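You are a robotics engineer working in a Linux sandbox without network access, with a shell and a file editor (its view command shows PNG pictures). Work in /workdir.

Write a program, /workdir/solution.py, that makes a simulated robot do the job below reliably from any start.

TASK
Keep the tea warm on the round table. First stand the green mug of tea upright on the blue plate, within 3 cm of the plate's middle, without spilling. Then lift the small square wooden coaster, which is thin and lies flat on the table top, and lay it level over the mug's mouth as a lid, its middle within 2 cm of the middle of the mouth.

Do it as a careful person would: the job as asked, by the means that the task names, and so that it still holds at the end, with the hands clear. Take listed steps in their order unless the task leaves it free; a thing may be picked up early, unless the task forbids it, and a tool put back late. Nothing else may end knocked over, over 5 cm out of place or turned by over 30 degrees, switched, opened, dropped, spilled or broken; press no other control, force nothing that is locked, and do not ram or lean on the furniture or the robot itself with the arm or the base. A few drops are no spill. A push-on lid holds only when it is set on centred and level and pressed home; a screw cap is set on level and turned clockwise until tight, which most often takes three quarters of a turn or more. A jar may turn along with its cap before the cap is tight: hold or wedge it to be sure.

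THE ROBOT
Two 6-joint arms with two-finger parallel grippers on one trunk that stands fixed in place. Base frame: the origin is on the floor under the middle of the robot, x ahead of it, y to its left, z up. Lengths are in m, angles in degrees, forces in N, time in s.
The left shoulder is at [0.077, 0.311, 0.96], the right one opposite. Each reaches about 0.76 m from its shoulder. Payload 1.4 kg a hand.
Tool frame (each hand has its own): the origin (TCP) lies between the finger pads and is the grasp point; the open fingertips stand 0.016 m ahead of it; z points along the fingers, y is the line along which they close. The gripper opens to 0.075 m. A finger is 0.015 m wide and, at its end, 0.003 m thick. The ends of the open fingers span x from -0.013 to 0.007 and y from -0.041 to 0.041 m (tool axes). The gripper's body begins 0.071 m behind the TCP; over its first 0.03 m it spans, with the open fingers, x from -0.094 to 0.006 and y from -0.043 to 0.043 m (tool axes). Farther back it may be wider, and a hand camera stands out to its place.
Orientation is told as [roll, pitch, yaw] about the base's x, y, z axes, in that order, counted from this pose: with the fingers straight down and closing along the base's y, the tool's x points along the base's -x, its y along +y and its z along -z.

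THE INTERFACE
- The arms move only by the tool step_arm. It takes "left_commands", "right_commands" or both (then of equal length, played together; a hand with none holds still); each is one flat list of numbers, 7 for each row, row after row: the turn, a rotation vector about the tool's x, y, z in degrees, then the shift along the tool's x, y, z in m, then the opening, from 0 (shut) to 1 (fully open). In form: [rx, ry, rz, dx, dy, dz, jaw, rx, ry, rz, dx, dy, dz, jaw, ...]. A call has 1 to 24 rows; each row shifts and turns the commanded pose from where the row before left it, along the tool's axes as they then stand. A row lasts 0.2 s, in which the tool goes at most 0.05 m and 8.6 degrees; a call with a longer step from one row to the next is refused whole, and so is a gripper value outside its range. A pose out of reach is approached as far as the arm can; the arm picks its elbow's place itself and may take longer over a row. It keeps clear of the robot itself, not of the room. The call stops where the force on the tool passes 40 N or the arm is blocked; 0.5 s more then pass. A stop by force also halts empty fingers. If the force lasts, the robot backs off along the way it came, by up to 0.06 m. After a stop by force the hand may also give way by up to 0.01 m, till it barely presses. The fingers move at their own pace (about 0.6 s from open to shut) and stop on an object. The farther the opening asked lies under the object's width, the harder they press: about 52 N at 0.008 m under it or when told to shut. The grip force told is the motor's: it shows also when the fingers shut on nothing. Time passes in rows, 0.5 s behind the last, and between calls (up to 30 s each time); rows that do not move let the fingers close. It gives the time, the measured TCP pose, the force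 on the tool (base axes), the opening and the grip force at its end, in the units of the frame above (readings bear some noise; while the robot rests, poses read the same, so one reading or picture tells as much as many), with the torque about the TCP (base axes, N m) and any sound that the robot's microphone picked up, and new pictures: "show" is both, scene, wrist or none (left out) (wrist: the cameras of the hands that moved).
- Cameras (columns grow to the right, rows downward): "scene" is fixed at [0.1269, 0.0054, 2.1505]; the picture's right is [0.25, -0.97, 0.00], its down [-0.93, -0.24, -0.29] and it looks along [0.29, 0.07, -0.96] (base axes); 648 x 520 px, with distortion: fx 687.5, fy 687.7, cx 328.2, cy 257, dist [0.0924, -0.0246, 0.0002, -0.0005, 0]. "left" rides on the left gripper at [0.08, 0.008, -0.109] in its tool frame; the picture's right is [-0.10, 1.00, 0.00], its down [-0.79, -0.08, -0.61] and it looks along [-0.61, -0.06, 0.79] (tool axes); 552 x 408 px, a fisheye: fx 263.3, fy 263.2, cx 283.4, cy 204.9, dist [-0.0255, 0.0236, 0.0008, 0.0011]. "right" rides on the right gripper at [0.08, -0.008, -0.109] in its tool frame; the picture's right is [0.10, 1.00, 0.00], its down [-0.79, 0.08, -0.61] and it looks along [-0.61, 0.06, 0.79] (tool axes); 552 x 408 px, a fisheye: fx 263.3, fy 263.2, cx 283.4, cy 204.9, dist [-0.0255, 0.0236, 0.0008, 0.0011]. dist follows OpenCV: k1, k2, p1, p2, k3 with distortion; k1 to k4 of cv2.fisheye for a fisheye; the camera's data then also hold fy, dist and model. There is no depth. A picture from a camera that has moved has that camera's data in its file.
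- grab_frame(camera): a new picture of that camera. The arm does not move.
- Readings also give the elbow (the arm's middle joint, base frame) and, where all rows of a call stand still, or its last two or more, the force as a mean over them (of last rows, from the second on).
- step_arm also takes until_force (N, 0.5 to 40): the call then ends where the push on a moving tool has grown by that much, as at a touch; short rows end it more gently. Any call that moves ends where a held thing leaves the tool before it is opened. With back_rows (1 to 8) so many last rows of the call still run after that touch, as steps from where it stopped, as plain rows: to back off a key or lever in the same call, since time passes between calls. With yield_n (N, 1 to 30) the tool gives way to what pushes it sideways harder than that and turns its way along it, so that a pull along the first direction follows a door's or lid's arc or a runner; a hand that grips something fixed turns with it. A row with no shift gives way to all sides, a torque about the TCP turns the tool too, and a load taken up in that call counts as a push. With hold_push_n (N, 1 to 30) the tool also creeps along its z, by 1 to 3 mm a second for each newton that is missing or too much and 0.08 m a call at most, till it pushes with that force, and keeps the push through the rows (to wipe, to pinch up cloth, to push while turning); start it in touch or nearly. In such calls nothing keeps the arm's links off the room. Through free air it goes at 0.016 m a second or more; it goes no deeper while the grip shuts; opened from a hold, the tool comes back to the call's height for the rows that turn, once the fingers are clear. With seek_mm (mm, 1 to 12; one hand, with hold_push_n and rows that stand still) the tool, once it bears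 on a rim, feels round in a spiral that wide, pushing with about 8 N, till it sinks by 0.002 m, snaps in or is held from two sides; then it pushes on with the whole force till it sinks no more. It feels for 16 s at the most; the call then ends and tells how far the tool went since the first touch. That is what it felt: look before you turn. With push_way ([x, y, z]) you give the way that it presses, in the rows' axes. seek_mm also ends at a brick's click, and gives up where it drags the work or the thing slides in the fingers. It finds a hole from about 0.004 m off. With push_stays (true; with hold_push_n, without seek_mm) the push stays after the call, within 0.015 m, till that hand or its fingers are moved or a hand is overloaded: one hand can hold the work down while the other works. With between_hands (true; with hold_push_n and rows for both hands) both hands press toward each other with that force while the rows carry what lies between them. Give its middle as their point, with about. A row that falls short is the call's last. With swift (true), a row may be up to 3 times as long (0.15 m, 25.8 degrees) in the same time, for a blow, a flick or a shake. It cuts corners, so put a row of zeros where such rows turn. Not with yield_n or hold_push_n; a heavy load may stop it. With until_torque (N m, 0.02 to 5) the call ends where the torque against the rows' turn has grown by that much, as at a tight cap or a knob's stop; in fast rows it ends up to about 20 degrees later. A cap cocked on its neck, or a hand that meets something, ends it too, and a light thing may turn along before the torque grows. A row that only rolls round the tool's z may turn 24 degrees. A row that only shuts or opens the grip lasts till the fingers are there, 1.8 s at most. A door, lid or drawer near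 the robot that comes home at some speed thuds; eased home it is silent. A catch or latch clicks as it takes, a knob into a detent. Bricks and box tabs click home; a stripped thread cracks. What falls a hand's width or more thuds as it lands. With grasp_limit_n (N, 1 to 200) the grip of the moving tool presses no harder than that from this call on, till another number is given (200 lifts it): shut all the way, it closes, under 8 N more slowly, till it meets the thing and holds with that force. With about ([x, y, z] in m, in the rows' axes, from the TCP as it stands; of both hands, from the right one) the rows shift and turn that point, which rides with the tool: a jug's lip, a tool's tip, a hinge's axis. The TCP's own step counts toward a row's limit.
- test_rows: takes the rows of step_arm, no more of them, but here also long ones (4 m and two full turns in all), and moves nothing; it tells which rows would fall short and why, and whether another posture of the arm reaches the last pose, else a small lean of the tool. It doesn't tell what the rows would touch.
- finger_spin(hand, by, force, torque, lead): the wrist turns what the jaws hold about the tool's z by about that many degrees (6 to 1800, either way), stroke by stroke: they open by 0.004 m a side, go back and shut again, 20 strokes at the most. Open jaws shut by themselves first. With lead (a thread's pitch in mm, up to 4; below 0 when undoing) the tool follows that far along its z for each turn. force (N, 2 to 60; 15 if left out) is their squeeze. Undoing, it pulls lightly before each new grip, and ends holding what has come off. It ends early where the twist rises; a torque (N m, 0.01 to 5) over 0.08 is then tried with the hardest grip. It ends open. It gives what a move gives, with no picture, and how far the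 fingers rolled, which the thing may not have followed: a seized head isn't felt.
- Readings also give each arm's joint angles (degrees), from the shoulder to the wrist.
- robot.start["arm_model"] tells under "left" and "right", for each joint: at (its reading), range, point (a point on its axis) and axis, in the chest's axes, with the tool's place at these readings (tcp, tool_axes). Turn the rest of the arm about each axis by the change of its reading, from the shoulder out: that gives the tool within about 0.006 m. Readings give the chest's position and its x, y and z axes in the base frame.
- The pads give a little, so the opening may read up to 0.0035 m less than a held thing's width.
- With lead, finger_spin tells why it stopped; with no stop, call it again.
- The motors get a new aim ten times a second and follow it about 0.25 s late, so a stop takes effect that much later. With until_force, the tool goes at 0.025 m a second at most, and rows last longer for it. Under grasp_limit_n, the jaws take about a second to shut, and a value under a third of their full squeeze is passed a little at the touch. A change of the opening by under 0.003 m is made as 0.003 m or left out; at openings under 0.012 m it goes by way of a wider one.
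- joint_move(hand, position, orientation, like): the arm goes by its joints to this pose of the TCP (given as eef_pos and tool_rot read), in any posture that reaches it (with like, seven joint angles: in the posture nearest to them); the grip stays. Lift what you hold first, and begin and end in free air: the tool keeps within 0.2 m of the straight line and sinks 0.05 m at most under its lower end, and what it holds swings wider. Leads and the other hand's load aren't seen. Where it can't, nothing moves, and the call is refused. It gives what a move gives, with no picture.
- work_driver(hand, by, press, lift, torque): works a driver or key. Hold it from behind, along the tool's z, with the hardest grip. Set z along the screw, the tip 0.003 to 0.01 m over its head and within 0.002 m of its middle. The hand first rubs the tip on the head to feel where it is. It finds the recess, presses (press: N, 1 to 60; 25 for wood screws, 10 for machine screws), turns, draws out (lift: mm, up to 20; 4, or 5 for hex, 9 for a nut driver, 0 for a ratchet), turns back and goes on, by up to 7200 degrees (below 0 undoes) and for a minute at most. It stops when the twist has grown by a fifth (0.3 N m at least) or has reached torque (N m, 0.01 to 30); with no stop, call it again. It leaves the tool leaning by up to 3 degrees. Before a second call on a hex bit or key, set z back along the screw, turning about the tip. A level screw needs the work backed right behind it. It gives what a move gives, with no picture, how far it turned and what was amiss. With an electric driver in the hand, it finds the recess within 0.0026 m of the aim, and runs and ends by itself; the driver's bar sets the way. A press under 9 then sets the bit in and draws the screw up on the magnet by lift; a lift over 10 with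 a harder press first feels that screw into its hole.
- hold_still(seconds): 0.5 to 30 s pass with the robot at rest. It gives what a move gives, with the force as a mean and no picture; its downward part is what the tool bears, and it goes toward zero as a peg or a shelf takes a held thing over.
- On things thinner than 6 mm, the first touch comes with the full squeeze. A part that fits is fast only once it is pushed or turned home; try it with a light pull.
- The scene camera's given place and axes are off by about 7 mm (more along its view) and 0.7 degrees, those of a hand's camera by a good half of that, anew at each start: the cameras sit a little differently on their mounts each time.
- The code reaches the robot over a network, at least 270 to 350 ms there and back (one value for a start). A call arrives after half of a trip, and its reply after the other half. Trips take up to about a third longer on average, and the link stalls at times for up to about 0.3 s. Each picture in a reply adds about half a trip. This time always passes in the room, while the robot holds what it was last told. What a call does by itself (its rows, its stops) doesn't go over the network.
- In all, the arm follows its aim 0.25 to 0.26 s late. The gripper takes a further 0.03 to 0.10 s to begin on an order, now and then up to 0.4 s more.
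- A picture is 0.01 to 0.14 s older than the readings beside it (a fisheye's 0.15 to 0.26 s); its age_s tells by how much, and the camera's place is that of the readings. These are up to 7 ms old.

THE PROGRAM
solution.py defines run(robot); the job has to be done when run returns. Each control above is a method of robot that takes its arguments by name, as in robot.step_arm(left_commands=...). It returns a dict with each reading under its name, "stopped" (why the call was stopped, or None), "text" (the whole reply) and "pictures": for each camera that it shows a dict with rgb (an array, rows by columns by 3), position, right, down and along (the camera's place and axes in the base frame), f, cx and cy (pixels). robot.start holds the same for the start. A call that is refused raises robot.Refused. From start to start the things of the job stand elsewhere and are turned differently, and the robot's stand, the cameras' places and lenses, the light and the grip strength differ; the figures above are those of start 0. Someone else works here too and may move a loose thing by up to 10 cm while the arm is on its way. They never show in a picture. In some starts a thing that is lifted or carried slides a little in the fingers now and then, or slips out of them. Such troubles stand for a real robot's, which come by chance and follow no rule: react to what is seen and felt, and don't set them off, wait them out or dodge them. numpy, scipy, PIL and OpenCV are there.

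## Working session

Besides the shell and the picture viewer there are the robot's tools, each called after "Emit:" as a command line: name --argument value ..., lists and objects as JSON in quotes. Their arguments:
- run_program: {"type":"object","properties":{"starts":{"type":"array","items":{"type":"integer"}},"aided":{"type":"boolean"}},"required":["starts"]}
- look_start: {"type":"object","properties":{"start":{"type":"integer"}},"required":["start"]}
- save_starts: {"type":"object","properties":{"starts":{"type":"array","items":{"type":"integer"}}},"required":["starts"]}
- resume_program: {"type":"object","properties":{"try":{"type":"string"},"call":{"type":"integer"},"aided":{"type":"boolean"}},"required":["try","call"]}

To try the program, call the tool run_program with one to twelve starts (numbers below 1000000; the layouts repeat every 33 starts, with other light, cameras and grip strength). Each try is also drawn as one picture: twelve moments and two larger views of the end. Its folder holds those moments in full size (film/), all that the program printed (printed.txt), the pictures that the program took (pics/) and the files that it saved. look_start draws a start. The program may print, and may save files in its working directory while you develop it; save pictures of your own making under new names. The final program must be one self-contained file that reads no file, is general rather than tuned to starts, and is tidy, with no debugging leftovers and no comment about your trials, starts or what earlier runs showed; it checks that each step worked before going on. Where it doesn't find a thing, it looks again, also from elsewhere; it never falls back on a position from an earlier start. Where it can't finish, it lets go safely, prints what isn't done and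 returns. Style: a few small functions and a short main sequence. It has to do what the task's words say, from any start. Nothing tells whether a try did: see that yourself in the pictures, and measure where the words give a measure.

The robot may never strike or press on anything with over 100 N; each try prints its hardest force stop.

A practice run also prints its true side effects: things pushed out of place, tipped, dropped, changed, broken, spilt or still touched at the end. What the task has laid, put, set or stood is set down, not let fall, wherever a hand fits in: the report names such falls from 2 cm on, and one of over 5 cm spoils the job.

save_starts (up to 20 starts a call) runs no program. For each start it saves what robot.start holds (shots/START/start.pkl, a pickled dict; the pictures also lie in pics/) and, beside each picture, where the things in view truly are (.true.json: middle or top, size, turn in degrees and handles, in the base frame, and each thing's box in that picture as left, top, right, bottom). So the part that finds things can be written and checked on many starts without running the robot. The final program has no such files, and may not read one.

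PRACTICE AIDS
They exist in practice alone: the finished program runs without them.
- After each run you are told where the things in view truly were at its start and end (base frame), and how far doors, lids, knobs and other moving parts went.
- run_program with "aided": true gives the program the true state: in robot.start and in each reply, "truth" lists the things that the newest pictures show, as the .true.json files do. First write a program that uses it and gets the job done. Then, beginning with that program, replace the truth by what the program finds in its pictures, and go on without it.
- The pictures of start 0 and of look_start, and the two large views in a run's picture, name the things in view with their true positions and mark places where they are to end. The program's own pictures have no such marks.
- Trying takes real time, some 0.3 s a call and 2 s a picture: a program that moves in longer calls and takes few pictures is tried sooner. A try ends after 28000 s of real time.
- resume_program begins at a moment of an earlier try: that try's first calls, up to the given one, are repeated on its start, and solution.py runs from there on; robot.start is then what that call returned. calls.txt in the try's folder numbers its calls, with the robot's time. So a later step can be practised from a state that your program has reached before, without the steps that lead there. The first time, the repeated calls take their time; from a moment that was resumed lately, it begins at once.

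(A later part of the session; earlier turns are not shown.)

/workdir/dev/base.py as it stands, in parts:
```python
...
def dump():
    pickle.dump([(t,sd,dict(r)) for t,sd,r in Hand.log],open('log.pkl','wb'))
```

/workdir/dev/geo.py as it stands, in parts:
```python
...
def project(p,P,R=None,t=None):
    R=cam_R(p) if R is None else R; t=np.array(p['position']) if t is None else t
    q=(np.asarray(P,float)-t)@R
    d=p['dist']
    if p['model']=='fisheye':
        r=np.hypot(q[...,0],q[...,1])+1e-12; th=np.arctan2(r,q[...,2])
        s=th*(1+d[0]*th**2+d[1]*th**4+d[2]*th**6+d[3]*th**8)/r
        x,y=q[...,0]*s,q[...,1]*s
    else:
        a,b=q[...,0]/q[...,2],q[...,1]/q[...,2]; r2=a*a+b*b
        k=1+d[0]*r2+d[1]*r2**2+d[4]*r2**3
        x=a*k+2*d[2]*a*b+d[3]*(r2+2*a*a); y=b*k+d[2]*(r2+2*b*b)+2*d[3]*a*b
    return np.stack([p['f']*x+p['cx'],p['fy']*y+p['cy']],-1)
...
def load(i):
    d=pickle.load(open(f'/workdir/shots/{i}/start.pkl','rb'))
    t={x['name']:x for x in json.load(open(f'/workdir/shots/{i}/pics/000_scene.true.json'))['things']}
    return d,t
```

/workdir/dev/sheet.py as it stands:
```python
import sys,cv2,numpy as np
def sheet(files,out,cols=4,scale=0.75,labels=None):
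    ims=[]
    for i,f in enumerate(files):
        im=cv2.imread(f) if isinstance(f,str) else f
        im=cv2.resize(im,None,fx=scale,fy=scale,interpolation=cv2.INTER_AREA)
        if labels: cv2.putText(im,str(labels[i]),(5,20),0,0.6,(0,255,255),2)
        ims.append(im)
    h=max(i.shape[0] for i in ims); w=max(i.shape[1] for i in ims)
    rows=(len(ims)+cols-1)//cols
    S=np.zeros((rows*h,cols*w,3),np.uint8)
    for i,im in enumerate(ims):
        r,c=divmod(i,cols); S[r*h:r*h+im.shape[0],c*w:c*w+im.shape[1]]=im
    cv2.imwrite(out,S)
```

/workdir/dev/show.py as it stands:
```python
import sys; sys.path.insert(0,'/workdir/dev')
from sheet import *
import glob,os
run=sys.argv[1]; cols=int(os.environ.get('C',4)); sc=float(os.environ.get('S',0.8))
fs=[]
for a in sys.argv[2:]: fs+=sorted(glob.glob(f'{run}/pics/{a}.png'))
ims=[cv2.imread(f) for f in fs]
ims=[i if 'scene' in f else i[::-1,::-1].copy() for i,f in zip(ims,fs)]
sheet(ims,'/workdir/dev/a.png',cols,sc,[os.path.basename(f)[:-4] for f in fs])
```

```bash
cd /workdir; grep -v -E "^(left|right|chest)_? ?[a-z]" runs/004_start2/printed.txt | head -60 | cut -c1-170 | sed 's/  */ /g'; python3 dev/show.py runs/004_start2 '03[3-9]_*' '04[0-6]_*'
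```

```text
cview r t=3.1 p [ 0.6253 -0.2198 0.9086] err [-1.7 -2.8 5.6] [-0.1 -0.2 -0.2] lag [-1.7 -2.8 5.6] F [-0.5, 0.5, -0.5] op 0.0 38.5 
time: 3.1
still r t=5.9 p [ 0.6253 -0.2204 0.9081] err [ 0. -0.6 -0.5] [-0. 0. -0.1] lag [-1.7 -3.4 5.1] F [-4.3, -0.3, -0.9] op 0.0 38.6 
still r t=8.4 p [ 0.6253 -0.2204 0.9081] err [0. 0. 0.] [0. 0. 0.] lag [-1.7 -3.4 5.1] F [-5.2, 0.2, -1.2] op 0.0 39.0 
still r t=10.9 p [ 0.6254 -0.2205 0.908 ] err [ 0.1 -0.1 -0.1] [0. 0. 0.] lag [-1.6 -3.5 5. ] F [-4.8, -0.8, -0.7] op 0.0 38.7 
dn3 r t=12.0 p [ 0.6262 -0.2193 0.9078] err [0.8 1.2 2.8] [ 0. -0.1 0.1] lag [-0.8 -2.3 7.8] F [-2.2, -1.0, 0.8] op 0.0 39.0 
dn3 r t=13.0 p [ 0.626 -0.2195 0.9015] err [-0.2 -0.2 -3.3] [-0. 0.2 -0. ] lag [-1. -2.5 4.5] F [2.5, 0.1, 1.8] op 0.0 38.9 
dn3 r t=14.1 p [ 0.6272 -0.2193 0.8994] err [1.2 0.2 0.9] [ 0. -0.2 0. ] lag [ 0.2 -2.3 5.4] F [1.3, -0.2, 1.8] op 0.0 38.9 
dn3 r t=15.1 p [ 0.6276 -0.2192 0.8974] err [0.4 0.1 1. ] [0. 0. 0.] lag [ 0.6 -2.2 6.4] F [4.4, 0.3, 2.6] op 0.0 38.8 
dn3 r t=16.2 p [ 0.6265 -0.219 0.8919] err [-1.1 0.2 -2.5] [-0. 0.3 0. ] lag [-0.5 -2. 3.9] F [3.1, -0.2, 1.4] op 0.0 38.1 
dn3 r t=17.3 p [ 0.6277 -0.2182 0.8899] err [1.2 0.8 1. ] [ 0. -0.2 0.1] lag [ 0.7 -1.2 4.9] F [8.5, 1.8, 2.1] op 0.0 38.7 
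up3 r t=18.5 p [ 0.6266 -0.2186 0.8878] err [-1.1 -0.4 -5.1] [-0. 0.3 -0. ] lag [-0.4 -1.6 -0.2] F [4.0, 1.0, 0.5] op 0.0 39.0 
up3 r t=19.6 p [ 0.6258 -0.2181 0.8886] err [-0.8 0.5 -2.2] [-0. 0.1 0. ] lag [-1.2 -1.1 -2.4] F [-1.6, -0.2, -1.2] op 0.0 38.4 
up3 r t=20.6 p [ 0.6273 -0.2182 0.8959] err [ 1.5 -0.1 4.3] [ 0.1 -0.5 0. ] lag [ 0.3 -1.2 1.9] F [-7.3, -0.7, -2.6] op 0.0 37.9 
up3 r t=21.6 p [ 0.6265 -0.2186 0.8981] err [-0.8 -0.4 -0.8] [-0. 0.2 -0. ] lag [-0.5 -1.6 1.1] F [-7.0, -1.7, -2.2] op 0.0 38.1 
up3 r t=22.8 p [ 0.6265 -0.2181 0.9007] err [ 0. 0.5 -0.4] [ 0. -0.1 0. ] lag [-0.5 -1.1 0.7] F [0.3, -1.0, -0.1] op 0.0 38.4 
up3 r t=23.8 p [ 0.6272 -0.2188 0.9079] err [ 0.7 -0.7 4.2] [ 0. -0.3 0. ] lag [ 0.2 -1.8 4.9] F [-1.2, 0.1, -0.5] op 0.0 39.1 
up3 r t=24.9 p [ 0.6276 -0.2178 0.9111] err [0.4 1. 0.2] [ 0. -0.1 -0. ] lag [ 0.6 -0.8 5.1] F [-9.9, -2.0, -1.1] op 0.0 38.8 
up3 r t=26.0 p [ 0.6282 -0.2178 0.9144] err [0.6 0. 0.3] [0. 0. 0.] lag [ 1.2 -0.8 5.4] F [-11.0, -1.6, -3.1] op 0.0 38.8 
y3 r t=27.2 p [ 0.6285 -0.2155 0.9142] err [ 0.3 -0.7 -0.2] [0. 0. 0.1] lag [ 1.5 -1.5 5.2] F [-10.3, -2.8, -2.0] op 0.0 38.7 
y3 r t=28.3 p [ 0.6282 -0.2119 0.9149] err [-0.3 0.6 0.7] [ 0.1 -0.1 0.2] lag [ 1.2 -0.9 5.9] F [-3.7, -1.1, 0.2] op 0.0 38.8 
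y3 r t=29.4 p [ 0.6278 -0.2097 0.9144] err [-0.4 -0.8 -0.5] [-0. 0.1 -0. ] lag [ 0.8 -1.7 5.4] F [-2.3, -1.1, 0.8] op 0.0 38.6 
y3 r t=30.5 p [ 0.6275 -0.2075 0.9141] err [-0.3 -0.8 -0.3] [-0. 0.1 -0. ] lag [ 0.5 -2.5 5.1] F [-3.8, -1.2, 0.0] op 0.0 38.5 
-y3 r t=31.7 p [ 0.6277 -0.2082 0.9142] err [0.2 2.3 0.1] [0. 0. 0.] lag [ 0.7 -0.2 5.2] F [0.6, 0.3, 0.6] op 0.0 38.8 
-y3 r t=32.8 p [ 0.6279 -0.2103 0.9142] err [0.2 0.9 0. ] [-0. 0. -0.2] lag [0.9 0.7 5.2] F [2.5, 1.1, 0.1] op 0.0 38.7 
-y3 r t=33.9 p [ 0.6281 -0.2107 0.9133] err [ 0.2 2.6 -0.9] [0. 0. 0.] lag [1.1 3.3 4.3] F [-4.9, -1.0, -0.7] op 0.0 38.6 
-y3 r t=34.9 p [ 0.6278 -0.2149 0.9108] err [-0.3 -1.2 -2.5] [-0.1 0.4 -0.2] lag [0.8 2.1 1.8] F [-3.8, -0.3, 0.4] op 0.0 38.9 
cview2 r t=36.6 p [ 0.6268 -0.2174 0.8204] err [-0.2 -0.4 -2.6] [-0.1 0.4 -0. ] lag [ 0.6 1.7 -0.8] F [-1.0, -0.8, -0.1] op 0.0 38.5 
cview2 r t=37.6 p [ 0.6266 -0.2175 0.8208] err [-0.4 -0.5 -2.2] [-0.1 0.4 -0. ] lag [ 0.2 1.2 -3. ] F [0.2, 1.1, -1.3] op 0.0 38.6 
press r t=38.9 p [ 0.6265 -0.2174 0.8146] err [-0.1 0.1 3.8] [ 0. -0.3 0. ] lag [0.1 1.3 0.8] F [5.1, 1.8, 1.1] op 0.0 38.5 
press r t=40.0 p [ 0.6287 -0.2174 0.8113] err [2.2 0. 6.7] [ 0.1 -0.7 -0. ] lag [2.3 1.3 7.5] F [-1.8, -0.4, 1.1] op 0.0 38.3 
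press r t=41.0 p [ 0.6305 -0.217 0.808 ] err [1.8 0.4 6.7] [ 0.1 -0.6 0. ] lag [ 4.1 1.7 14.2] F [5.2, 1.5, 3.9] op 0.0 38.5 
press r t=42.1 p [ 0.6347 -0.2165 0.807 ] err [4.2 0.5 9. ] [ 0.2 -1.2 0. ] lag [ 8.3 2.2 23.2] F [3.7, 0.7, 6.2] op 0.0 38.3 
press r t=43.3 p [ 0.6383 -0.2159 0.8064] err [3.6 0.6 9.4] [ 0.1 -0.9 -0. ] lag [11.9 2.8 32.6] F [-1.1, -0.3, 7.2] op 0.0 38.7 
press r t=44.4 p [ 0.6441 -0.2153 0.806 ] err [5.8 0.6 9.6] [ 0.2 -1.5 0. ] lag [17.7 3.4 42.2] F [-6.6, -0.7, 9.9] op 0.0 38.7 
drag r t=48.3 p [ 0.5458 -0.1973 0.8066] err [34.3 -0.1 0.6] [ 1.3 -7.4 -0.3] lag [52. 3.3 42.8] F [6.3, -0.3, 5.8] op 0.0 38.8 
up r t=50.1 p [ 0.4928 -0.2044 0.8349] err [-53. -7.1 -51.7] [-2.5 12.8 0.4] lag [-1. -3.8 -8.9] F [0.1, -1.1, -2.9] op 0.0 38.6 
park r t=53.5 p [ 0.3044 -0.4484 0.99 ] err [ 4.4 1.6 10. ] [ 0.3 -0.9 0.2] lag [ 3.4 -2.2 1.1] F [5.2, -1.0, 2.5] op 0.0 38.6 
{'name': 'wooden coaster', 'centre': [0.51, -0.205, 0.783], 'size': [0.095, 0.095, 0.006], 'yaw': 97.0, 'tilt': 0, 'foot_top_z': [0.78, 0.785]} [ 0.4944 -0.1989 0.783 ]
[-0.6157 -0.788 0. ] [0.9211 0.3894 0. ]
(array([ 61.2404, 89.7696, 58.8952, -58.6648, 139.1587, 90. ]), np.float64(0.03950716665771903)) (array([ 65.5329, 84.19 , 73.4388, -67.6289, 143.4512, 90. ]
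pview l t=58.7 p [ 0.4123 -0.2355 0.8642] err [-0.6 0.2 1.2] [ 0.7 0.4 -0.1] lag [-0.6 0.2 1.2] F [-1.6, 3.9, 3.2] op 0.045 0.0 
pview2 l t=60.3 p [ 0.4202 -0.2395 0.8233] err [-2.5 -1.7 0.3] [-0.4 -0.3 -0. ] lag [-3.2 -1.4 1.5] F [-3.9, 5.9, 6.3] op 0.045 0.2 
pview2 l t=61.3 p [ 0.4236 -0.2375 0.8224] err [ 0.9 0.3 -0.6] [-0.4 -0.2 0.1] lag [-2.3 -1.1 0.9] F [0.3, -2.3, -1.1] op 0.045 0.1 
pview3 l t=62.9 p [ 0.4336 -0.241 0.7906] err [ 1.1 -1.1 4.6] [-0.8 -0.4 0.2] lag [-1.2 -2.2 5.5] F [0.1, -0.1, 1.2] op 0.045 0.0 
pview3 l t=64.0 p [ 0.4337 -0.2418 0.7878] err [ 1.2 -1.9 1.8] [-0.3 -0. -0.3] lag [ 0. -4.1 7.3] F [-0.5, 0.3, 1.3] op 0.045 0.0 
in l t=65.8 p [ 0.4692 -0.2454 0.7861] err [-2.4 2.9 0.1] [0.3 0.1 0.3] lag [-2.4 -1.2 7.4] F [-3.7, 6.4, 5.2] op 0.045 0.1 
in l t=66.9 p [ 0.471 -0.2488 0.7862] err [-0.6 -0.5 0.2] [ 0.1 0.2 -0.2] lag [-3. -1.7 7.6] F [-4.2, 6.1, 4.4] op 0.045 0.0 
grip l t=73.7 p [ 0.4713 -0.2473 0.7877] err [0.3 1.5 1.5] [-3.4 0.3 0.2] lag [-2.7 -0.2 9.1] F [-3.7, 5.3, 2.0] op 0.035 50.2 
lift l t=75.5 p [ 0.47 -0.2484 0.7908] err [ -1.6 -0.1 -22.2] [-3.4 1.5 -1.7] lag [ -4.3 -0.3 -13.1] F [10.5, -16.9, -16.9] op 0.0354 49.6 
lift l t=76.8 p [ 0.4686 -0.2506 0.791 ] err [ -3. -2.3 -22. ] [-5. 2.4 -3.1] lag [ -7.3 -2.6 -35.1] F [5.0, -6.2, -6.7] op 0.0361 1.4 stopped in row 3 (left 
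lift l t=78.4 p [ 0.468 -0.2505 0.7905] err [ -3.6 -2.2 -122.5] [-4.7 2.8 -3.3] lag [ -10.9 -4.8 -157.6] F [-3.6, 4.0, -0.4] op 0.0365 1.6 stopped in row 2 
lift l t=79.7 p [ 0.4681 -0.2498 0.7908] err [ -3.5 -1.5 -122.2] [-5.2 3.2 -3.5] lag [ -14.4 -6.3 -279.8] F [0.5, -1.0, -1.1] op 0.0366 0.7 stopped in row 2 
(array([ -8.7724, 58.8056, 106.4857, -75.2913, 31.2276, 90. ]), np.float64(0.15988419490061706))
carry l t=81.1 p [ 0.4676 -0.2495 0.7908] err [-100.5 -460.9 -124.2] [-3.8 4.8 33.9] lag [-115. -467.3 -404. ] F [1.6, -4.6, -3.6] op 0.0364 1.9 stopped in row 2 
over l t=82.3 p [ 0.467 -0.2492 0.7908] err [-101.1 -460.6 -119.2] [-4. 4.9 33.9] lag [-216.1 -927.9 -523.2] F [2.7, -5.3, -4.7] op 0.0363 1.3 stopped in row 2 
over l t=83.5 p [ 0.4643 -0.2504 0.7904] err [-103.8 -461.8 -119.6] [-3.9 5. 33.4] lag [ -319.9 -1389.7 -642.8] F [1.3, -1.6, -2.9] op 0.0409 5.4 stopped in row
over l t=85.2 p [ 0.4636 -0.25 0.791 ] err [-104.5 -461.4 -99. ] [-4.2 5.1 33.2] lag [ -424.4 -1851.2 -741.8] F [2.6, -3.8, -2.3] op 0.0362 4.3 stopped in row
over l t=86.8 p [ 0.4539 -0.2576 0.7902] err [-114.2 -469. -99.8] [-4.8 4. 33.7] lag [ -538.6 -2320.2 -841.6] F [25.6, -3.9, -0.9] op 0.0348 50.1 
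```

View /workdir/dev/a.png

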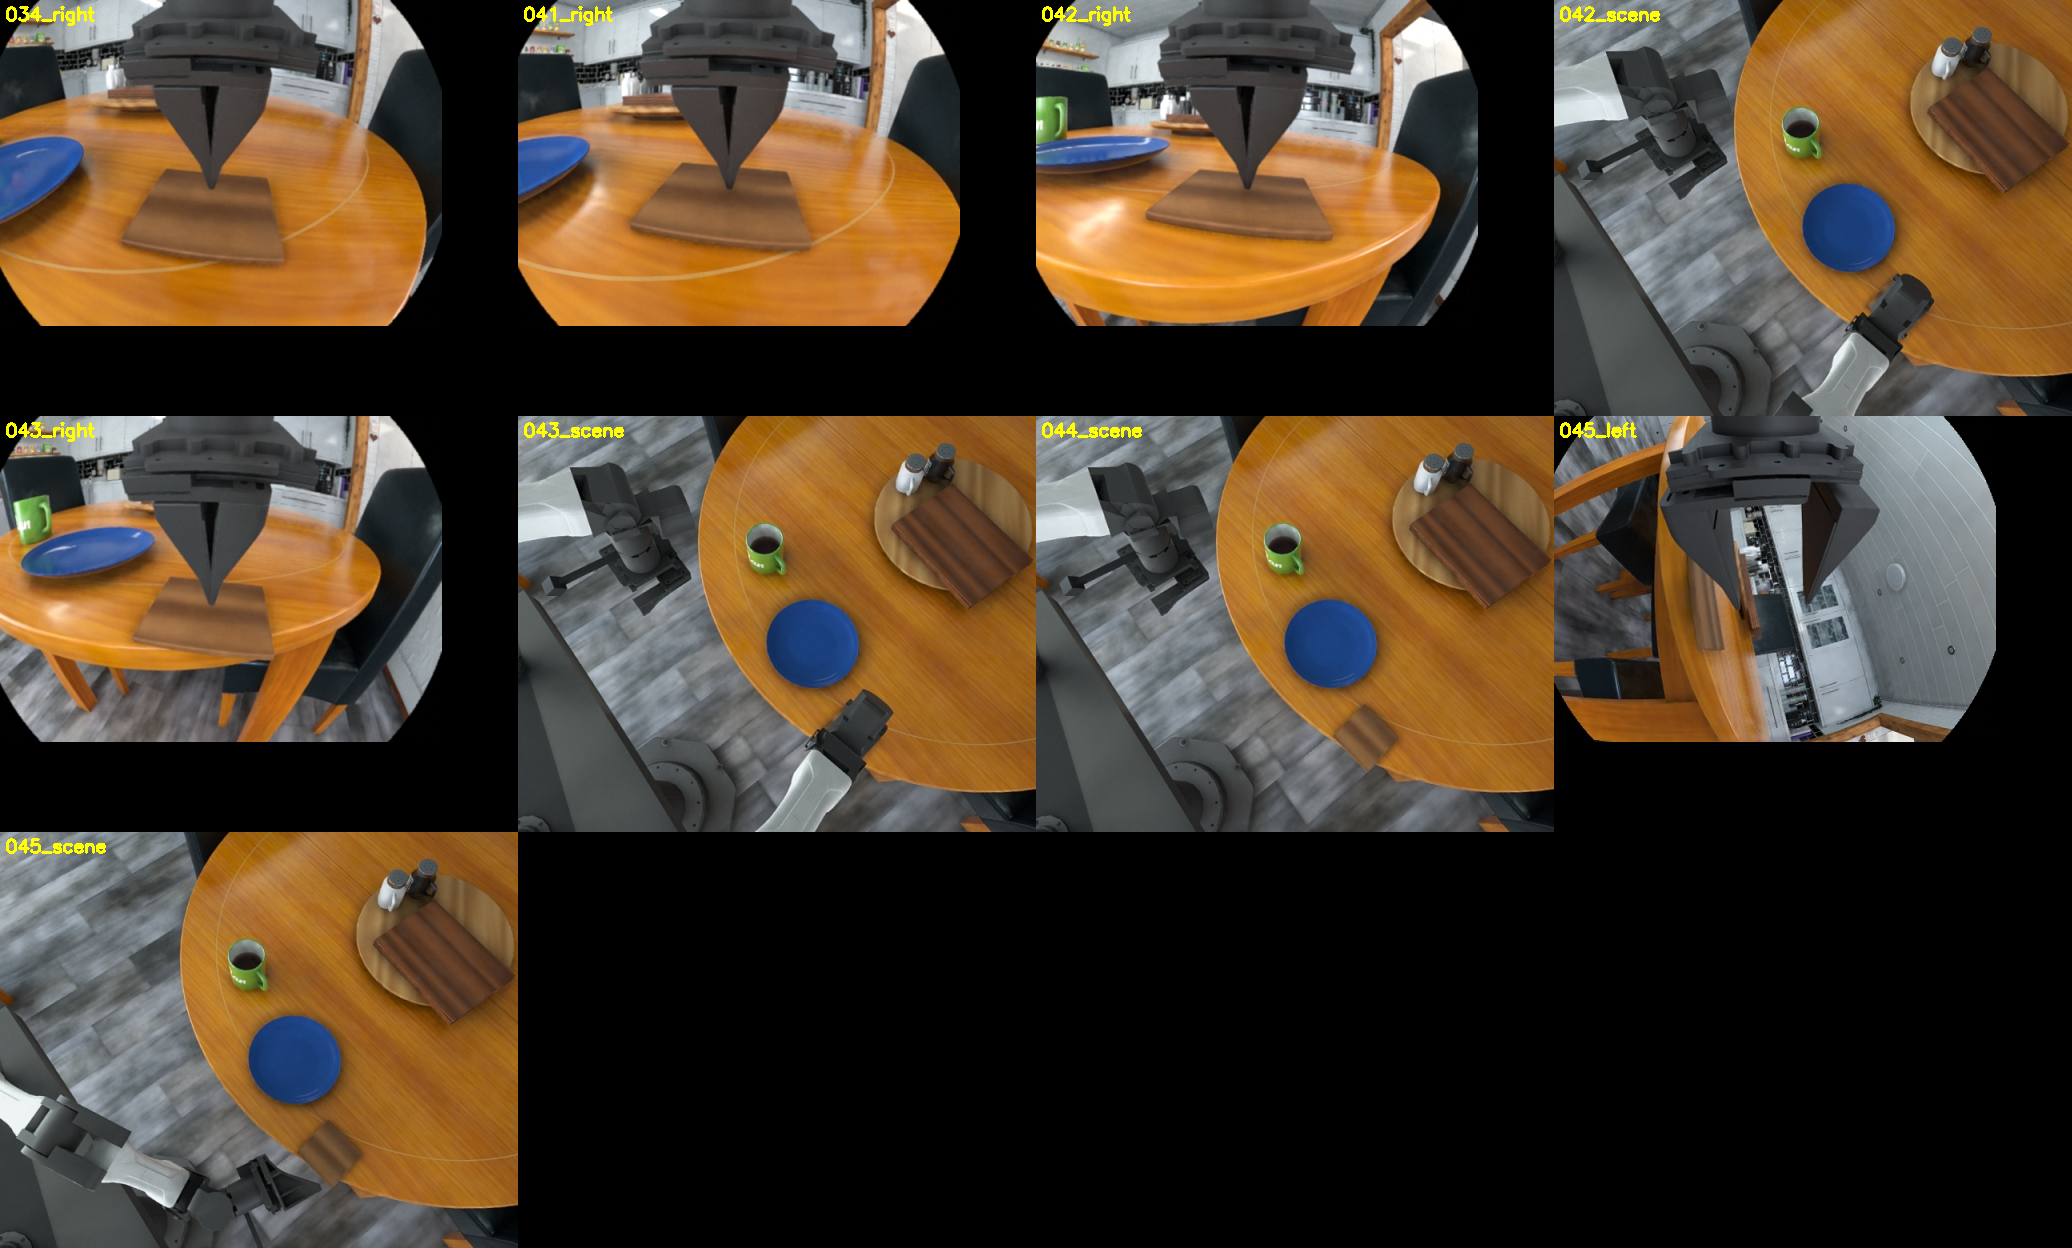

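```bash
cd /workdir; ls runs/004_start2/pics | grep png | tr '\n' ' '; python3 - <<'E'
import sys; sys.path.insert(0,'dev')
from sheet import *
import glob
fs=sorted(glob.glob('runs/004_start2/pics/0[45]*_left.png'))[:5]
sheet([np.rot90(cv2.imread(f),-1).copy() for f in fs],'dev/a.png',5,0.95,[f[-12:] for f in fs])
E
```

```text
000_left.png 000_right.png 000_scene.png 001_right.png 001_scene.png 012_right.png 022_right.png 026_right.png 031_right.png 034_right.png 041_right.png 042_right.png 042_scene.png 043_right.png 043_scene.png 044_scene.png 045_left.png 045_scene.png 047_left.png 049_left.png 052_left.png 052_scene.png 053_left.png 053_scene.png 055_left.png 055_scene.png 061_left.png 061_scene.png 063_left.png 063_scene.png 
```

View /workdir/dev/a.png

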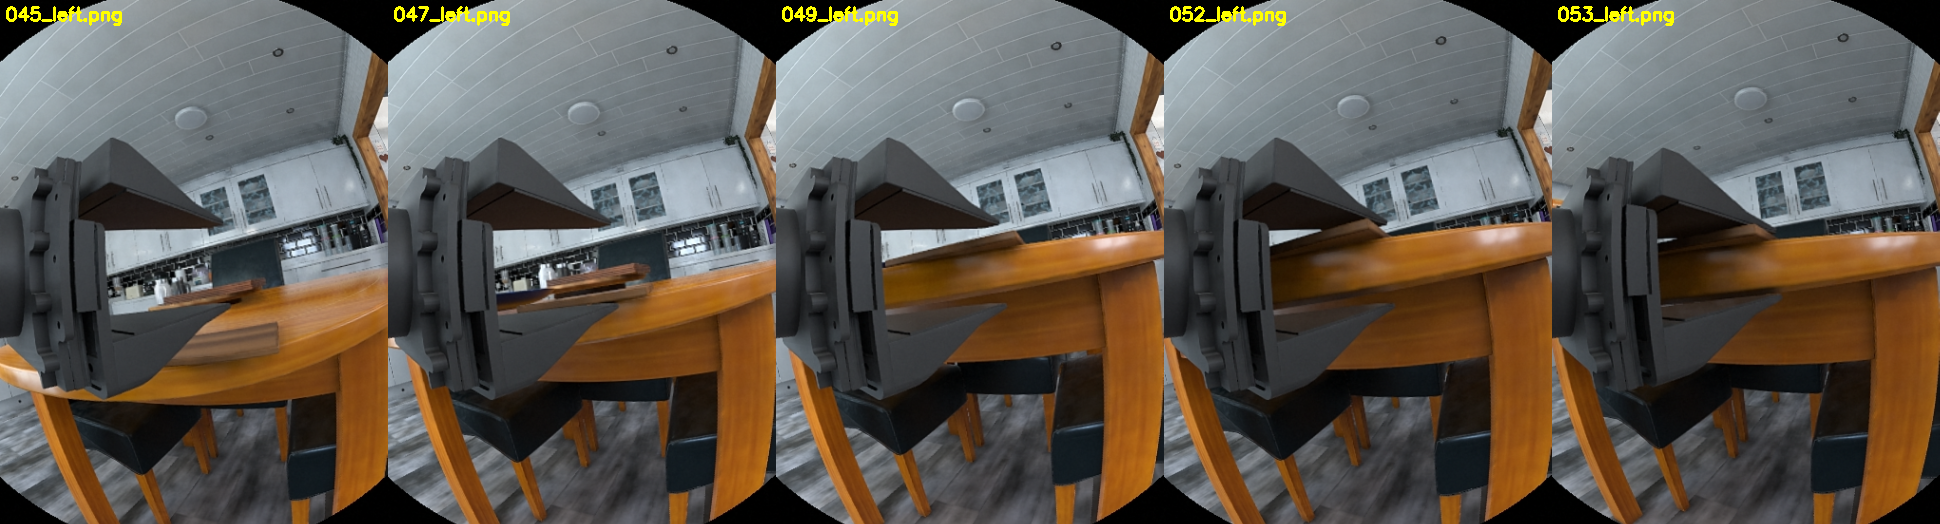

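```bash
cd /workdir; cat > dev/t4.py <<'E'
import sys; sys.path.insert(0,'dev')
from sheet import *
fs=['shots/30/pics/000_scene.png','shots/18/pics/000_scene.png','runs/004_start2/pics/043_right.png','runs/003_start2/pics/002_left.png']
ims=[]
for f in fs:
    im=cv2.imread(f); x=cv2.GaussianBlur(im.astype(np.float32),(0,0),0.7); b,g,r=x[...,0],x[...,1],x[...,2]; s=b+g+r+30
    F=[(g-np.maximum(r,b))/s*4+0.5,(r-b)/s*1.6,(g-b)/s*3,]
    ims+=[im]+[cv2.applyColorMap((np.clip(v,0,1)*255).astype(np.uint8),cv2.COLORMAP_TURBO) for v in F]
sheet(ims,'dev/a.png',4,0.7)
E
python3 dev/t4.py
```

```text
(no output)
```

View /workdir/dev/a.png

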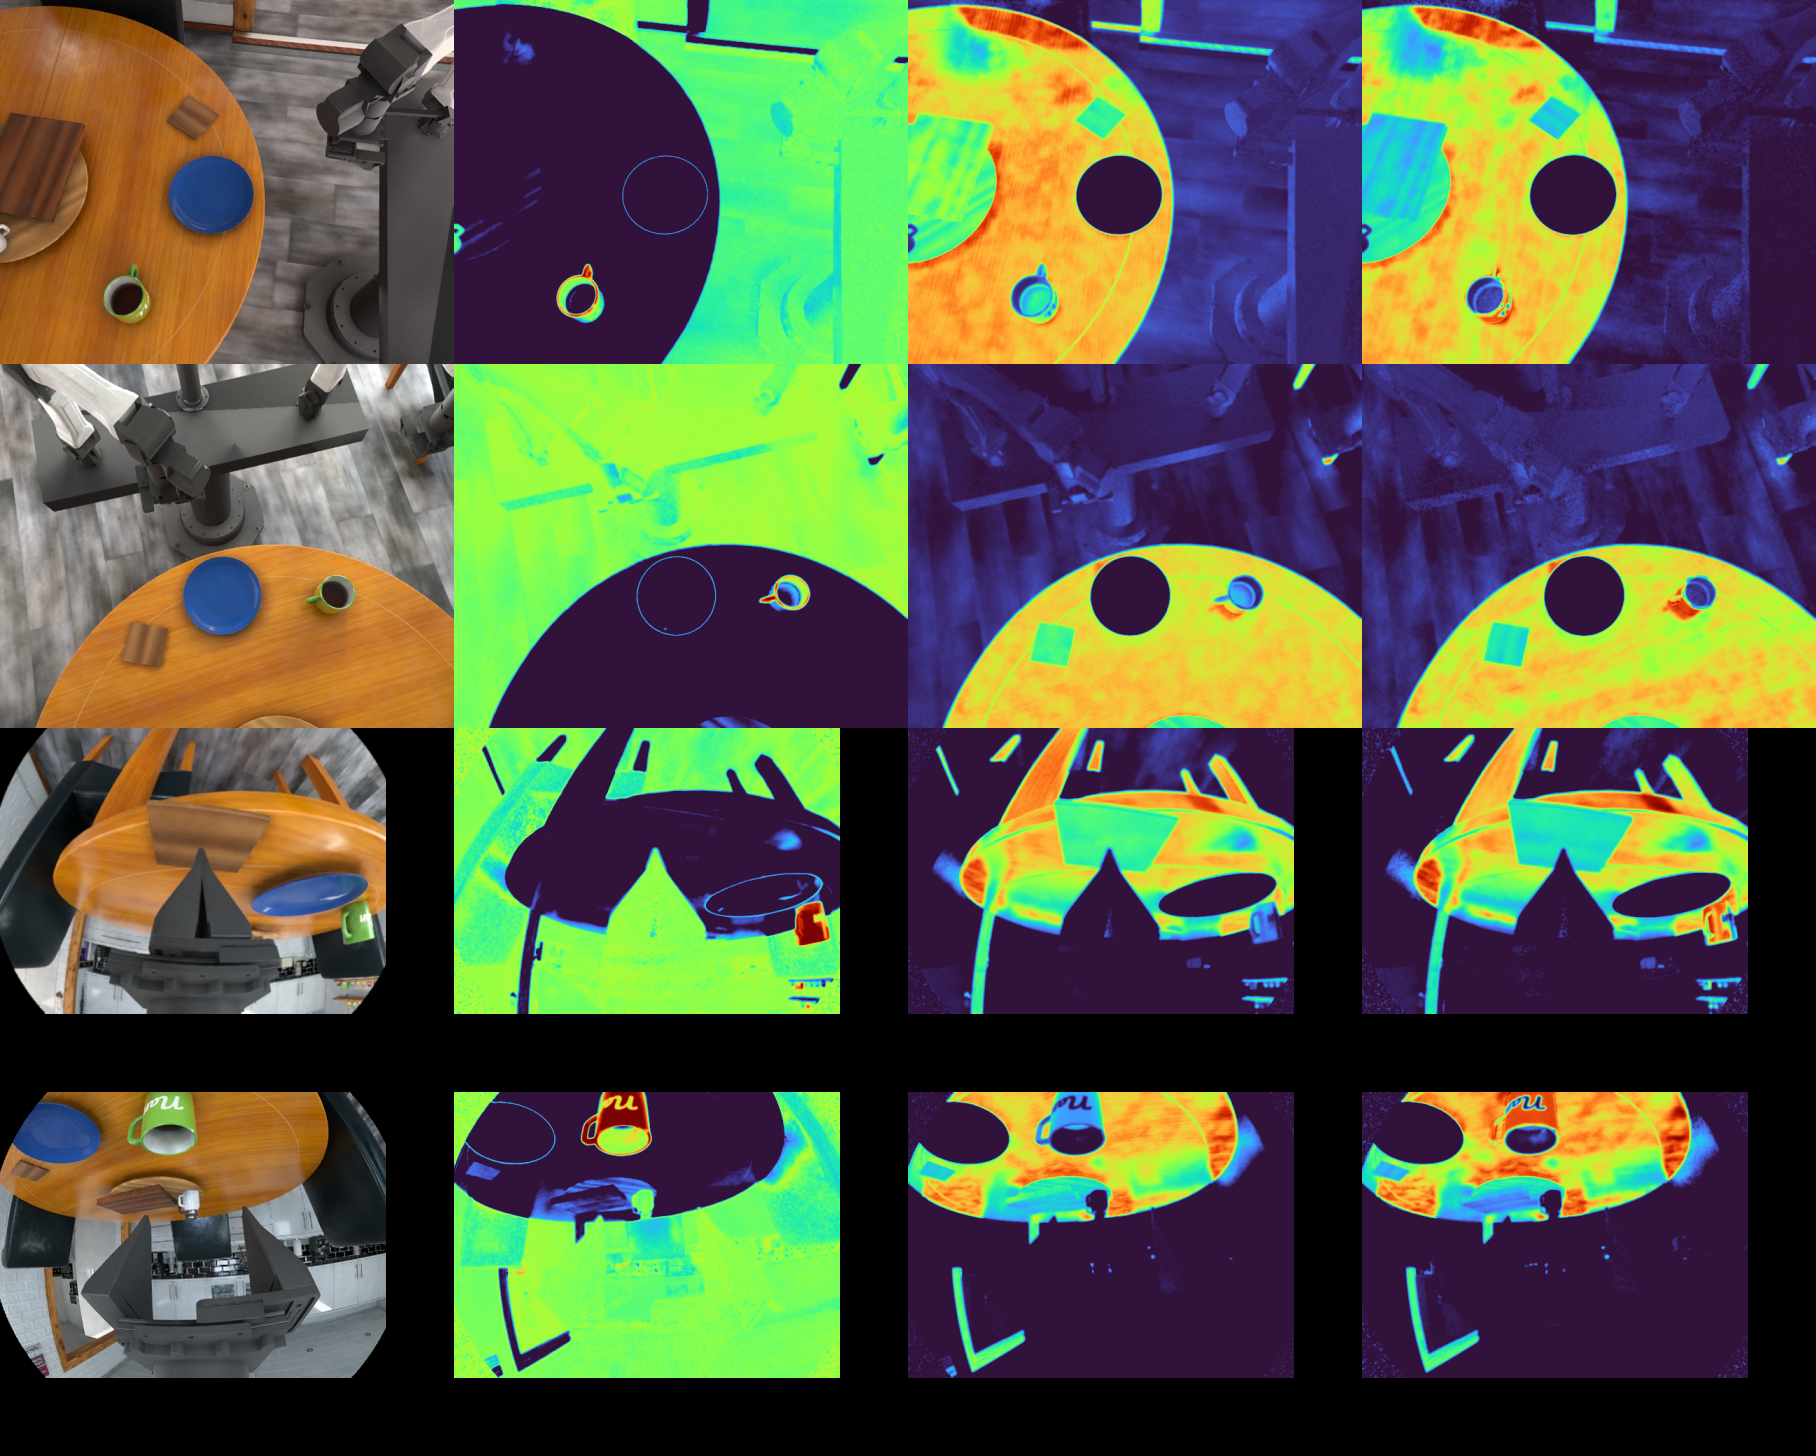

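```bash
cd /workdir; cat > dev/vis.py <<'E'
import numpy as np, cv2
from scipy.spatial.transform import Rotation as Rot
UP=np.array([0,0,1.])
D=dict(top=0.78,table_r=0.587,slab=0.03,ring=0.515,plate_r=0.099,plate_h=0.0195,mug_r=0.04,mug_in=0.036,mug_h=0.092,mug_foot=0.038,side=0.095,thick=0.0055)
def ramp(x,a,b): return np.clip((x-a)/(b-a),0,1)
class View:
    def __init__(s,pic):
        s.pic=pic; u,_,v=np.linalg.svd(np.array([pic['right'],pic['down'],pic['along']],float).T)
        s.R=u@v; s.t=np.array(pic['position'],float)
        s.rgb=cv2.GaussianBlur(pic['rgb'].astype(np.float32),(0,0),0.6)
        r,g,b=s.rgb.transpose(2,0,1); n=r+g+b+30
        s.F=dict(table=ramp((r-b)/n,0.04,0.16),plate=ramp((b-np.maximum(r,g))/n,0.04,0.14),
                 mug=ramp((g-np.maximum(r,b))/n,-0.02,0.05)*ramp((g-b)/n,0.03,0.09),
                 coaster=ramp((r-g)/n,0.03,0.08)*ramp((g-b)/n,0.0,0.04)*ramp((g-b)/n,0.24,0.12))
    def px(s,P,R=None,t=None):
        p=s.pic; q=(P-(s.t if t is None else t))@(s.R if R is None else R); d=p['dist']
        if p['model']=='fisheye':
            r=np.hypot(q[...,0],q[...,1])+1e-12; th=np.arctan2(r,q[...,2]); t2=th*th
            k=th*(1+t2*(d[0]+t2*(d[1]+t2*(d[2]+t2*d[3]))))/r; x,y=q[...,0]*k,q[...,1]*k
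        else:
            a,b=q[...,0]/q[...,2],q[...,1]/q[...,2]; r2=np.minimum(a*a+b*b,1.5)
            k=1+r2*(d[0]+r2*(d[1]+r2*d[4]))
            x=a*k+2*d[2]*a*b+d[3]*(r2+2*a*a); y=b*k+d[2]*(r2+2*b*b)+2*d[3]*a*b
        return np.stack([p['f']*x+p['cx'],p['fy']*y+p['cy']],-1)
def ring(n):
    a=np.arange(n)*2*np.pi/n; return np.stack([np.cos(a),np.sin(a),0*a],1)
def prism(foot,out,z0,z1,eye):
    """outline of an upright prism: points, and points a little inside"""
    facing=((eye-foot)*out).sum(1)>0
    z=np.where(facing,z0,z1); P=np.c_[foot[:,:2],z]
    return P,np.cross(UP,out)
def outline(name,v,eye,D=D):
    """points and tangents (anticlockwise from above round the thing's colour)"""
    top=D['top']; c=np.array([v[0],v[1],0])
    if name=='table':
        e=ring(240); return prism(c+e*D['table_r'],e,top-D['slab'],top-D.get('bevel',0.001),eye)
    if name=='ring':
        e=ring(240); return c+e*D['ring']+UP*top,np.cross(UP,e)
    if name=='plate':
        e=ring(60); return c+e*D['plate_r']+UP*(top+D['plate_h']),np.cross(UP,e)
    if name=='mouth':
        e=ring(40); return c+e*D['mug_in']+UP*(top+v[2]+D['mug_h']),-np.cross(UP,e)
    if name=='mug':
        d=(eye-c)[:2]; a0=np.arctan2(d[1],d[0]); w=np.arccos(min(1,D['mug_r']/np.hypot(*d))); z0=top+v[2]
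        E=lambda a: np.stack([np.cos(a),np.sin(a),0*a],1)
        far=E(a0+np.linspace(w,2*np.pi-w,24)[1:-1]); near=E(a0+np.linspace(-w,w,20)[2:-2]); h=np.linspace(0.15,0.92,12)[:,None]*D['mug_h']
        s1,s2=E(np.full(12,a0-w)),E(np.full(12,a0+w)); r=D['mug_foot']+(D['mug_r']-D['mug_foot'])*h/D['mug_h']
        P=np.vstack([far*D['mug_r']+UP*(D['mug_h']-0.001),near*D['mug_foot']+UP*D.get('mug_z0',0.002),s1*r+UP*h,s2*r+UP*h])+c+UP*z0
        return P,np.vstack([np.cross(UP,far),np.cross(UP,near),np.tile(-UP,(12,1)),np.tile(UP,(12,1))])
    if name=='coaster':
        a=v[2]+np.repeat(np.arange(4),14)*np.pi/2; e=np.stack([np.cos(a),np.sin(a),0*a],1); u=np.tile(np.linspace(-0.43,0.43,14),4)[:,None]
        return prism(c+(e/2+np.cross(UP,e)*u)*D['side'],e,top,top+D['thick'],eye)
OWNER=dict(ring='table',mouth='mug')
def sample(img,uv): return cv2.remap(img,uv[...,0].astype(np.float32),uv[...,1].astype(np.float32),cv2.INTER_LINEAR,borderMode=cv2.BORDER_REPLICATE)
def edges(view,name,uv,nrm,reach):
    s=np.arange(-reach-3,reach+3.1,0.5); L=uv[:,None]+nrm[:,None]*s[None,:,None]
    c=sample(view.rgb,L); F=sample(view.F[OWNER.get(name,name)],L)
    h,w=view.rgb.shape[:2]; ok=(L[...,0]>1)&(L[...,0]<w-2)&(L[...,1]>1)&(L[...,1]<h-2)&(c.sum(-1)>12)
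    at=lambda a,k: a[:,6+k:a.shape[1]-6+k]
    if name=='ring':
        b=c[...,1]+c[...,2]; sc=np.minimum(at(b,0)-at(b,-5),at(b,0)-at(b,5))*at(F,-5)*at(F,5)*1.5
    else:
        sc=np.linalg.norm(at(c,-2)-at(c,2),axis=-1)*np.clip(at(F,-4)-at(F,4),0,1)
    sc=np.maximum(sc,0)*(at(ok,-5)&at(ok,5)); s=s[6:-6]
    k=(sc*np.exp(-0.5*(s/reach)**2)).argmax(1); i=np.arange(len(k)); kk=np.clip(k,1,len(s)-2)
    a,b,d=sc[i,kk-1],sc[i,kk],sc[i,kk+1]
    off=s[kk]+0.25*np.clip((d-a)/np.maximum(2*b-a-d,1e-6),-2,2)
    return off,ramp(b,8,25)*(k==kk)
def solve(view,model,x,sig,reaches,x0=None,draw=None):
    """model(x)->(R,t,{name:(P,T)})"""
    x0=x.copy() if x0 is None else x0; x=x.copy(); sig=np.asarray(sig,float); free=np.nonzero(sig>0)[0]
    def pix(x):
        R,t,O=model(x); return np.vstack([view.px(P,R,t) for P,T in O.values()])
    for reach in reaches:
        R,t,O=model(x); U,N,OF,W,names=[],[],[],[],[]
        for name,(P,T) in O.items():
            uv=view.px(P,R,t); d=view.px(P+T*1e-4,R,t)-uv; d/=np.linalg.norm(d,axis=1)[:,None]+1e-12
            n=np.c_[-d[:,1],d[:,0]]; off,w=edges(view,name,uv,n,reach)
            w=w*(((P-t)@R[:,2])>0.01)
            U.append(uv);N.append(n);OF.append(off);W.append(w);names+=[name]*len(w)
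        U,N,OF,W=map(np.concatenate,(U,N,OF,W)); names=np.array(names)
        Jc=[]
        for j in free:
            y=x.copy(); y[j]+=1e-5; Jc.append(((pix(y)-U)*N).sum(1)/1e-5*sig[j])
        Jc=np.array(Jc).T; W=W*(abs(Jc/sig[free]).max(1)<2e4); dx=np.zeros(len(free)); pr=(x-x0)[free]/sig[free]
        for c in np.geomspace(reach,max(reach/4,1.0),6):
            res=OF-Jc@dx; w=W/(1+(res/c)**2)**2/(max(reach/4,1.0)*2)**2
            H=Jc.T@(Jc*w[:,None])+np.eye(len(free)); dx=np.linalg.solve(H,Jc.T@(w*OF)-pr)
        x[free]+=dx*sig[free]
    res=OF-Jc@dx; good=(W>0.3)&(abs(res)<1.5)
    info={n:int(good[names==n].sum()) for n in O}; info['rms']=round(float(np.sqrt((res[good]**2).mean())),2) if good.any() else 9
    sd=np.zeros(len(x)); sd[free]=np.sqrt(np.diag(np.linalg.inv(H)))*sig[free]
    if draw is not None:
        im=cv2.resize(view.pic['rgb'][...,::-1],None,fx=2,fy=2,interpolation=cv2.INTER_CUBIC)
        for u,g in zip(pix(x),good):
            if np.isfinite(u).all() and abs(u).max()<2000: cv2.circle(im,tuple(((u+0.25)*2*8).astype(int).tolist()),10,(255,255,0) if g else (255,0,255),-1,cv2.LINE_AA,3)
        draw.append(im)
    return x,info,sd
E
cat > dev/t5.py <<'E'
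import sys; sys.path.insert(0,'dev')
from geo import load; from vis import *; from sheet import *
np.set_printoptions(precision=4,suppress=True,linewidth=200)
keys=['table_r','ring','plate_r','mug_in','side']
out=[];ims=[];tab={}
for i in range(33):
    d,t=load(i); v=View(d['pictures']['scene'])
    pl=t['waffle plate']['top']; mg=np.array(t['green mug']['centre'])+[0,0.018,0]; co=t['wooden coaster']; 
    def model(x):
        DD=dict(D,**dict(zip(keys,x[8:]))); R=Rot.from_rotvec(x[:3]).as_matrix()@v.R; tt=v.t+x[3:6]
        O={'table':outline('table',x[6:8],tt,DD),'plate':outline('plate',pl,tt,DD),'mouth':outline('mouth',[*mg[:2],0],tt,DD),
           'coaster':outline('coaster',[*co['centre'][:2],np.radians(co['yaw'])],tt,DD),'ring':outline('ring',x[6:8],tt,DD)}
        return R,tt,{k:O[k] for k in use}
    x=np.r_[np.zeros(6),1.01,-0.02,[D[k] for k in keys]]
    use=['plate','coaster']; x,_,_=solve(v,model,x,[.012]*3+[.008]*3+[0]*7,[25,15,8,4])
    use=['table']; x,_,_=solve(v,model,x,[0]*6+[.1,.1]+[0]*5,[60,40,20,10,5])
    use=['table','plate','mouth','coaster','ring']; x0=x.copy(); x0[:6]=0
    x,info,sd=solve(v,model,x,[.012]*3+[.01]*3+[.1,.1]+[0.01,0.02,0.003,0.003,0.003],[12,6,4,3,3],x0,ims)
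    print(i,np.degrees(x[:3]).round(1),x[3:],list(info.values())); out.append(x); tab[i]=x[6:8]
print(np.median(out,0),np.std(out,0))
import pickle; pickle.dump(tab,open('dev/tab.pkl','wb'))
sheet([ims[i] for i in (0,22)],'dev/a.png',2,0.75)
E
python3 dev/t5.py
```

```text
0 [ 0.1  0.1 -0.4] [-0.0018 -0.0012 -0.0015  1.0127 -0.023   0.5915  0.5033  0.0999  0.0356  0.0958] [58, 53, 38, 44, 91, 0.34]
1 [ 0.1  0.5 -0.1] [-0.0044  0.0047  0.0041  1.0117  0.0259  0.589   0.5023  0.0998  0.0367  0.0958] [76, 60, 38, 40, 68, 0.23]
2 [0.2 0.3 0.2] [-0.0005  0.005  -0.005   1.013   0.0275  0.5911  0.5036  0.0998  0.0359  0.0956] [81, 60, 40, 40, 80, 0.29]
3 [ 0.4 -0.1 -0.1] [ 0.0006  0.0051 -0.0046  0.9613 -0.0231  0.5892  0.5022  0.0997  0.0361  0.0953] [76, 60, 39, 43, 67, 0.35]
4 [0.2 0.3 0.1] [-0.007  -0.002  -0.0145  0.961   0.027   0.5887  0.5021  0.0997  0.0364  0.096 ] [71, 60, 40, 40, 78, 0.36]
5 [-0.2  1.   0.4] [-0.0083 -0.0041 -0.0002  1.0105 -0.0216  0.5884  0.5013  0.0996  0.036   0.0941] [80, 60, 39, 43, 62, 0.37]
6 [ 0.9  0.3 -0.1] [-0.0012  0.0083  0.0041  0.9608 -0.0718  0.5892  0.5019  0.0995  0.0349  0.0944] [93, 60, 34, 44, 88, 0.39]
7 [-0.3 -0.5 -0.5] [ 0.0039 -0.0021  0.0061  0.9596  0.0281  0.5884  0.5009  0.0998  0.0364  0.0955] [81, 60, 37, 54, 78, 0.29]
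8 [0.6 0.3 0.4] [-0.0025  0.0073 -0.0011  0.9595  0.0284  0.587   0.5003  0.0995  0.0363  0.0944] [67, 60, 38, 35, 40, 0.42]
9 [-0.4  0.1 -0.2] [ 0.0025 -0.0059  0.0053  1.0114 -0.0238  0.5898  0.5022  0.0998  0.0355  0.0964] [92, 60, 37, 40, 99, 0.31]
10 [-0.1 -0.1 -0.3] [ 0.0073  0.0049  0.0084  1.0107 -0.072   0.5886  0.5015  0.0996  0.0356  0.0958] [74, 60, 36, 19, 52, 0.37]
11 [-0.3 -0.3 -0.1] [-0.0007  0.0005  0.0023  1.0124 -0.0734  0.5902  0.5028  0.1001  0.0358  0.0957] [73, 54, 40, 56, 126, 0.3]
12 [ 0.   0.2 -0.4] [ 0.003  -0.0101 -0.0066  0.9608 -0.0227  0.5896  0.502   0.1     0.037   0.0951] [70, 60, 37, 24, 72, 0.35]
13 [ 0.5 -0.5  0. ] [0.0046 0.0012 0.0134 1.0107 0.0265 0.5892 0.5016 0.0997 0.0359 0.0956] [83, 60, 38, 37, 67, 0.28]
14 [ 0.  -0.6  0.9] [ 0.0052 -0.0017  0.0022  1.0592  0.0277  0.5876  0.5005  0.0996  0.0365  0.0944] [74, 60, 38, 37, 60, 0.32]
15 [ 0.   0.4 -0.1] [-0.0033  0.0028  0.0041  1.0105 -0.0233  0.5885  0.5012  0.0996  0.0361  0.0953] [83, 60, 36, 17, 59, 0.38]
16 [ 0.1 -0.2  0.1] [ 0.0025  0.001   0.0014  0.9607 -0.0239  0.5885  0.5017  0.0996  0.0363  0.0962] [87, 60, 39, 32, 65, 0.3]
17 [-0.  -0.3  0.1] [ 0.0052  0.0032  0.0033  1.0623 -0.0733  0.5912  0.5032  0.0998  0.0355  0.0958] [70, 60, 40, 48, 74, 0.33]
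18 [-0.6  0.6  0.3] [-0.0051 -0.0057  0.0086  0.9616 -0.0224  0.5897  0.5025  0.0996  0.0357  0.095 ] [82, 60, 40, 33, 58, 0.3]
19 [-0.   0.2  0.1] [-0.0007  0.0036  0.0062  0.9603 -0.0724  0.5888  0.5013  0.0996  0.0355  0.0948] [88, 60, 36, 46, 93, 0.37]
20 [ 0.5 -0.1 -0.4] [ 0.0039  0.0065 -0.0048  0.9611 -0.0239  0.5909  0.5028  0.1     0.034   0.0959] [83, 60, 29, 37, 102, 0.35]
21 [-0.4 -0.1  0.4] [ 0.0026 -0.004  -0.0025  0.9599 -0.0226  0.5886  0.5013  0.0998  0.0364  0.0957] [85, 60, 36, 20, 70, 0.3]
22 [0.2 0.3 0.1] [0.0001 0.0024 0.     0.9616 0.0265 0.5903 0.503  0.1    0.0359 0.0955] [76, 60, 40, 30, 111, 0.33]
23 [-0.1  0.5  0.2] [-0.0037 -0.0009  0.0012  1.0103 -0.0242  0.5877  0.501   0.0995  0.0363  0.0957] [66, 60, 39, 43, 58, 0.31]
24 [-0.1 -0.2  0.6] [ 0.0009 -0.0035  0.0029  1.0609 -0.0237  0.5898  0.5023  0.0997  0.0358  0.0952] [78, 60, 39, 22, 66, 0.34]
25 [0.2 0.4 0.1] [-0.0015  0.0087  0.0109  1.0616 -0.0725  0.59    0.5026  0.0998  0.0349  0.0958] [78, 60, 40, 32, 58, 0.25]
26 [-1.   0.1 -0.1] [ 0.0029 -0.011  -0.0091  1.0131 -0.0222  0.5916  0.5037  0.0999  0.0358  0.0962] [81, 60, 40, 50, 75, 0.3]
27 [0.4 0.2 0.1] [-0.0051  0.0034  0.0055  1.0612 -0.0233  0.5897  0.5018  0.0997  0.0354  0.0952] [50, 55, 35, 46, 70, 0.37]
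28 [0.2 0.2 0.6] [-0.0017  0.0026  0.0047  0.9595  0.0277  0.5887  0.5008  0.0997  0.0355  0.0958] [94, 60, 35, 43, 67, 0.26]
29 [-0.2  0.6 -0.7] [-0.0021 -0.0043 -0.0016  1.0611 -0.0732  0.5898  0.502   0.0998  0.0361  0.0955] [74, 60, 39, 32, 65, 0.32]
30 [ 0.2 -0.  -0.1] [-0.0002  0.0052  0.0068  1.0104 -0.0222  0.589   0.5012  0.0997  0.0368  0.0955] [95, 60, 37, 26, 68, 0.26]
31 [0.5 0.  0.1] [-0.0011  0.0017 -0.002   1.0608 -0.0232  0.5892  0.5019  0.0999  0.0368  0.0952] [74, 60, 38, 25, 88, 0.29]
32 [-0.4  0.2 -0.3] [-0.001  -0.0006  0.0051  0.962  -0.0222  0.5908  0.503   0.0999  0.0349  0.0959] [84, 60, 40, 43, 89, 0.32]
[ 0.0005  0.003   0.001  -0.0007  0.0012  0.0023  1.0105 -0.023   0.5892  0.502   0.0997  0.0359  0.0956] [0.0066 0.0059 0.0058 0.0036 0.0049 0.0058 0.0386 0.0347 0.0011 0.0009 0.0001 0.0006 0.0005]
```

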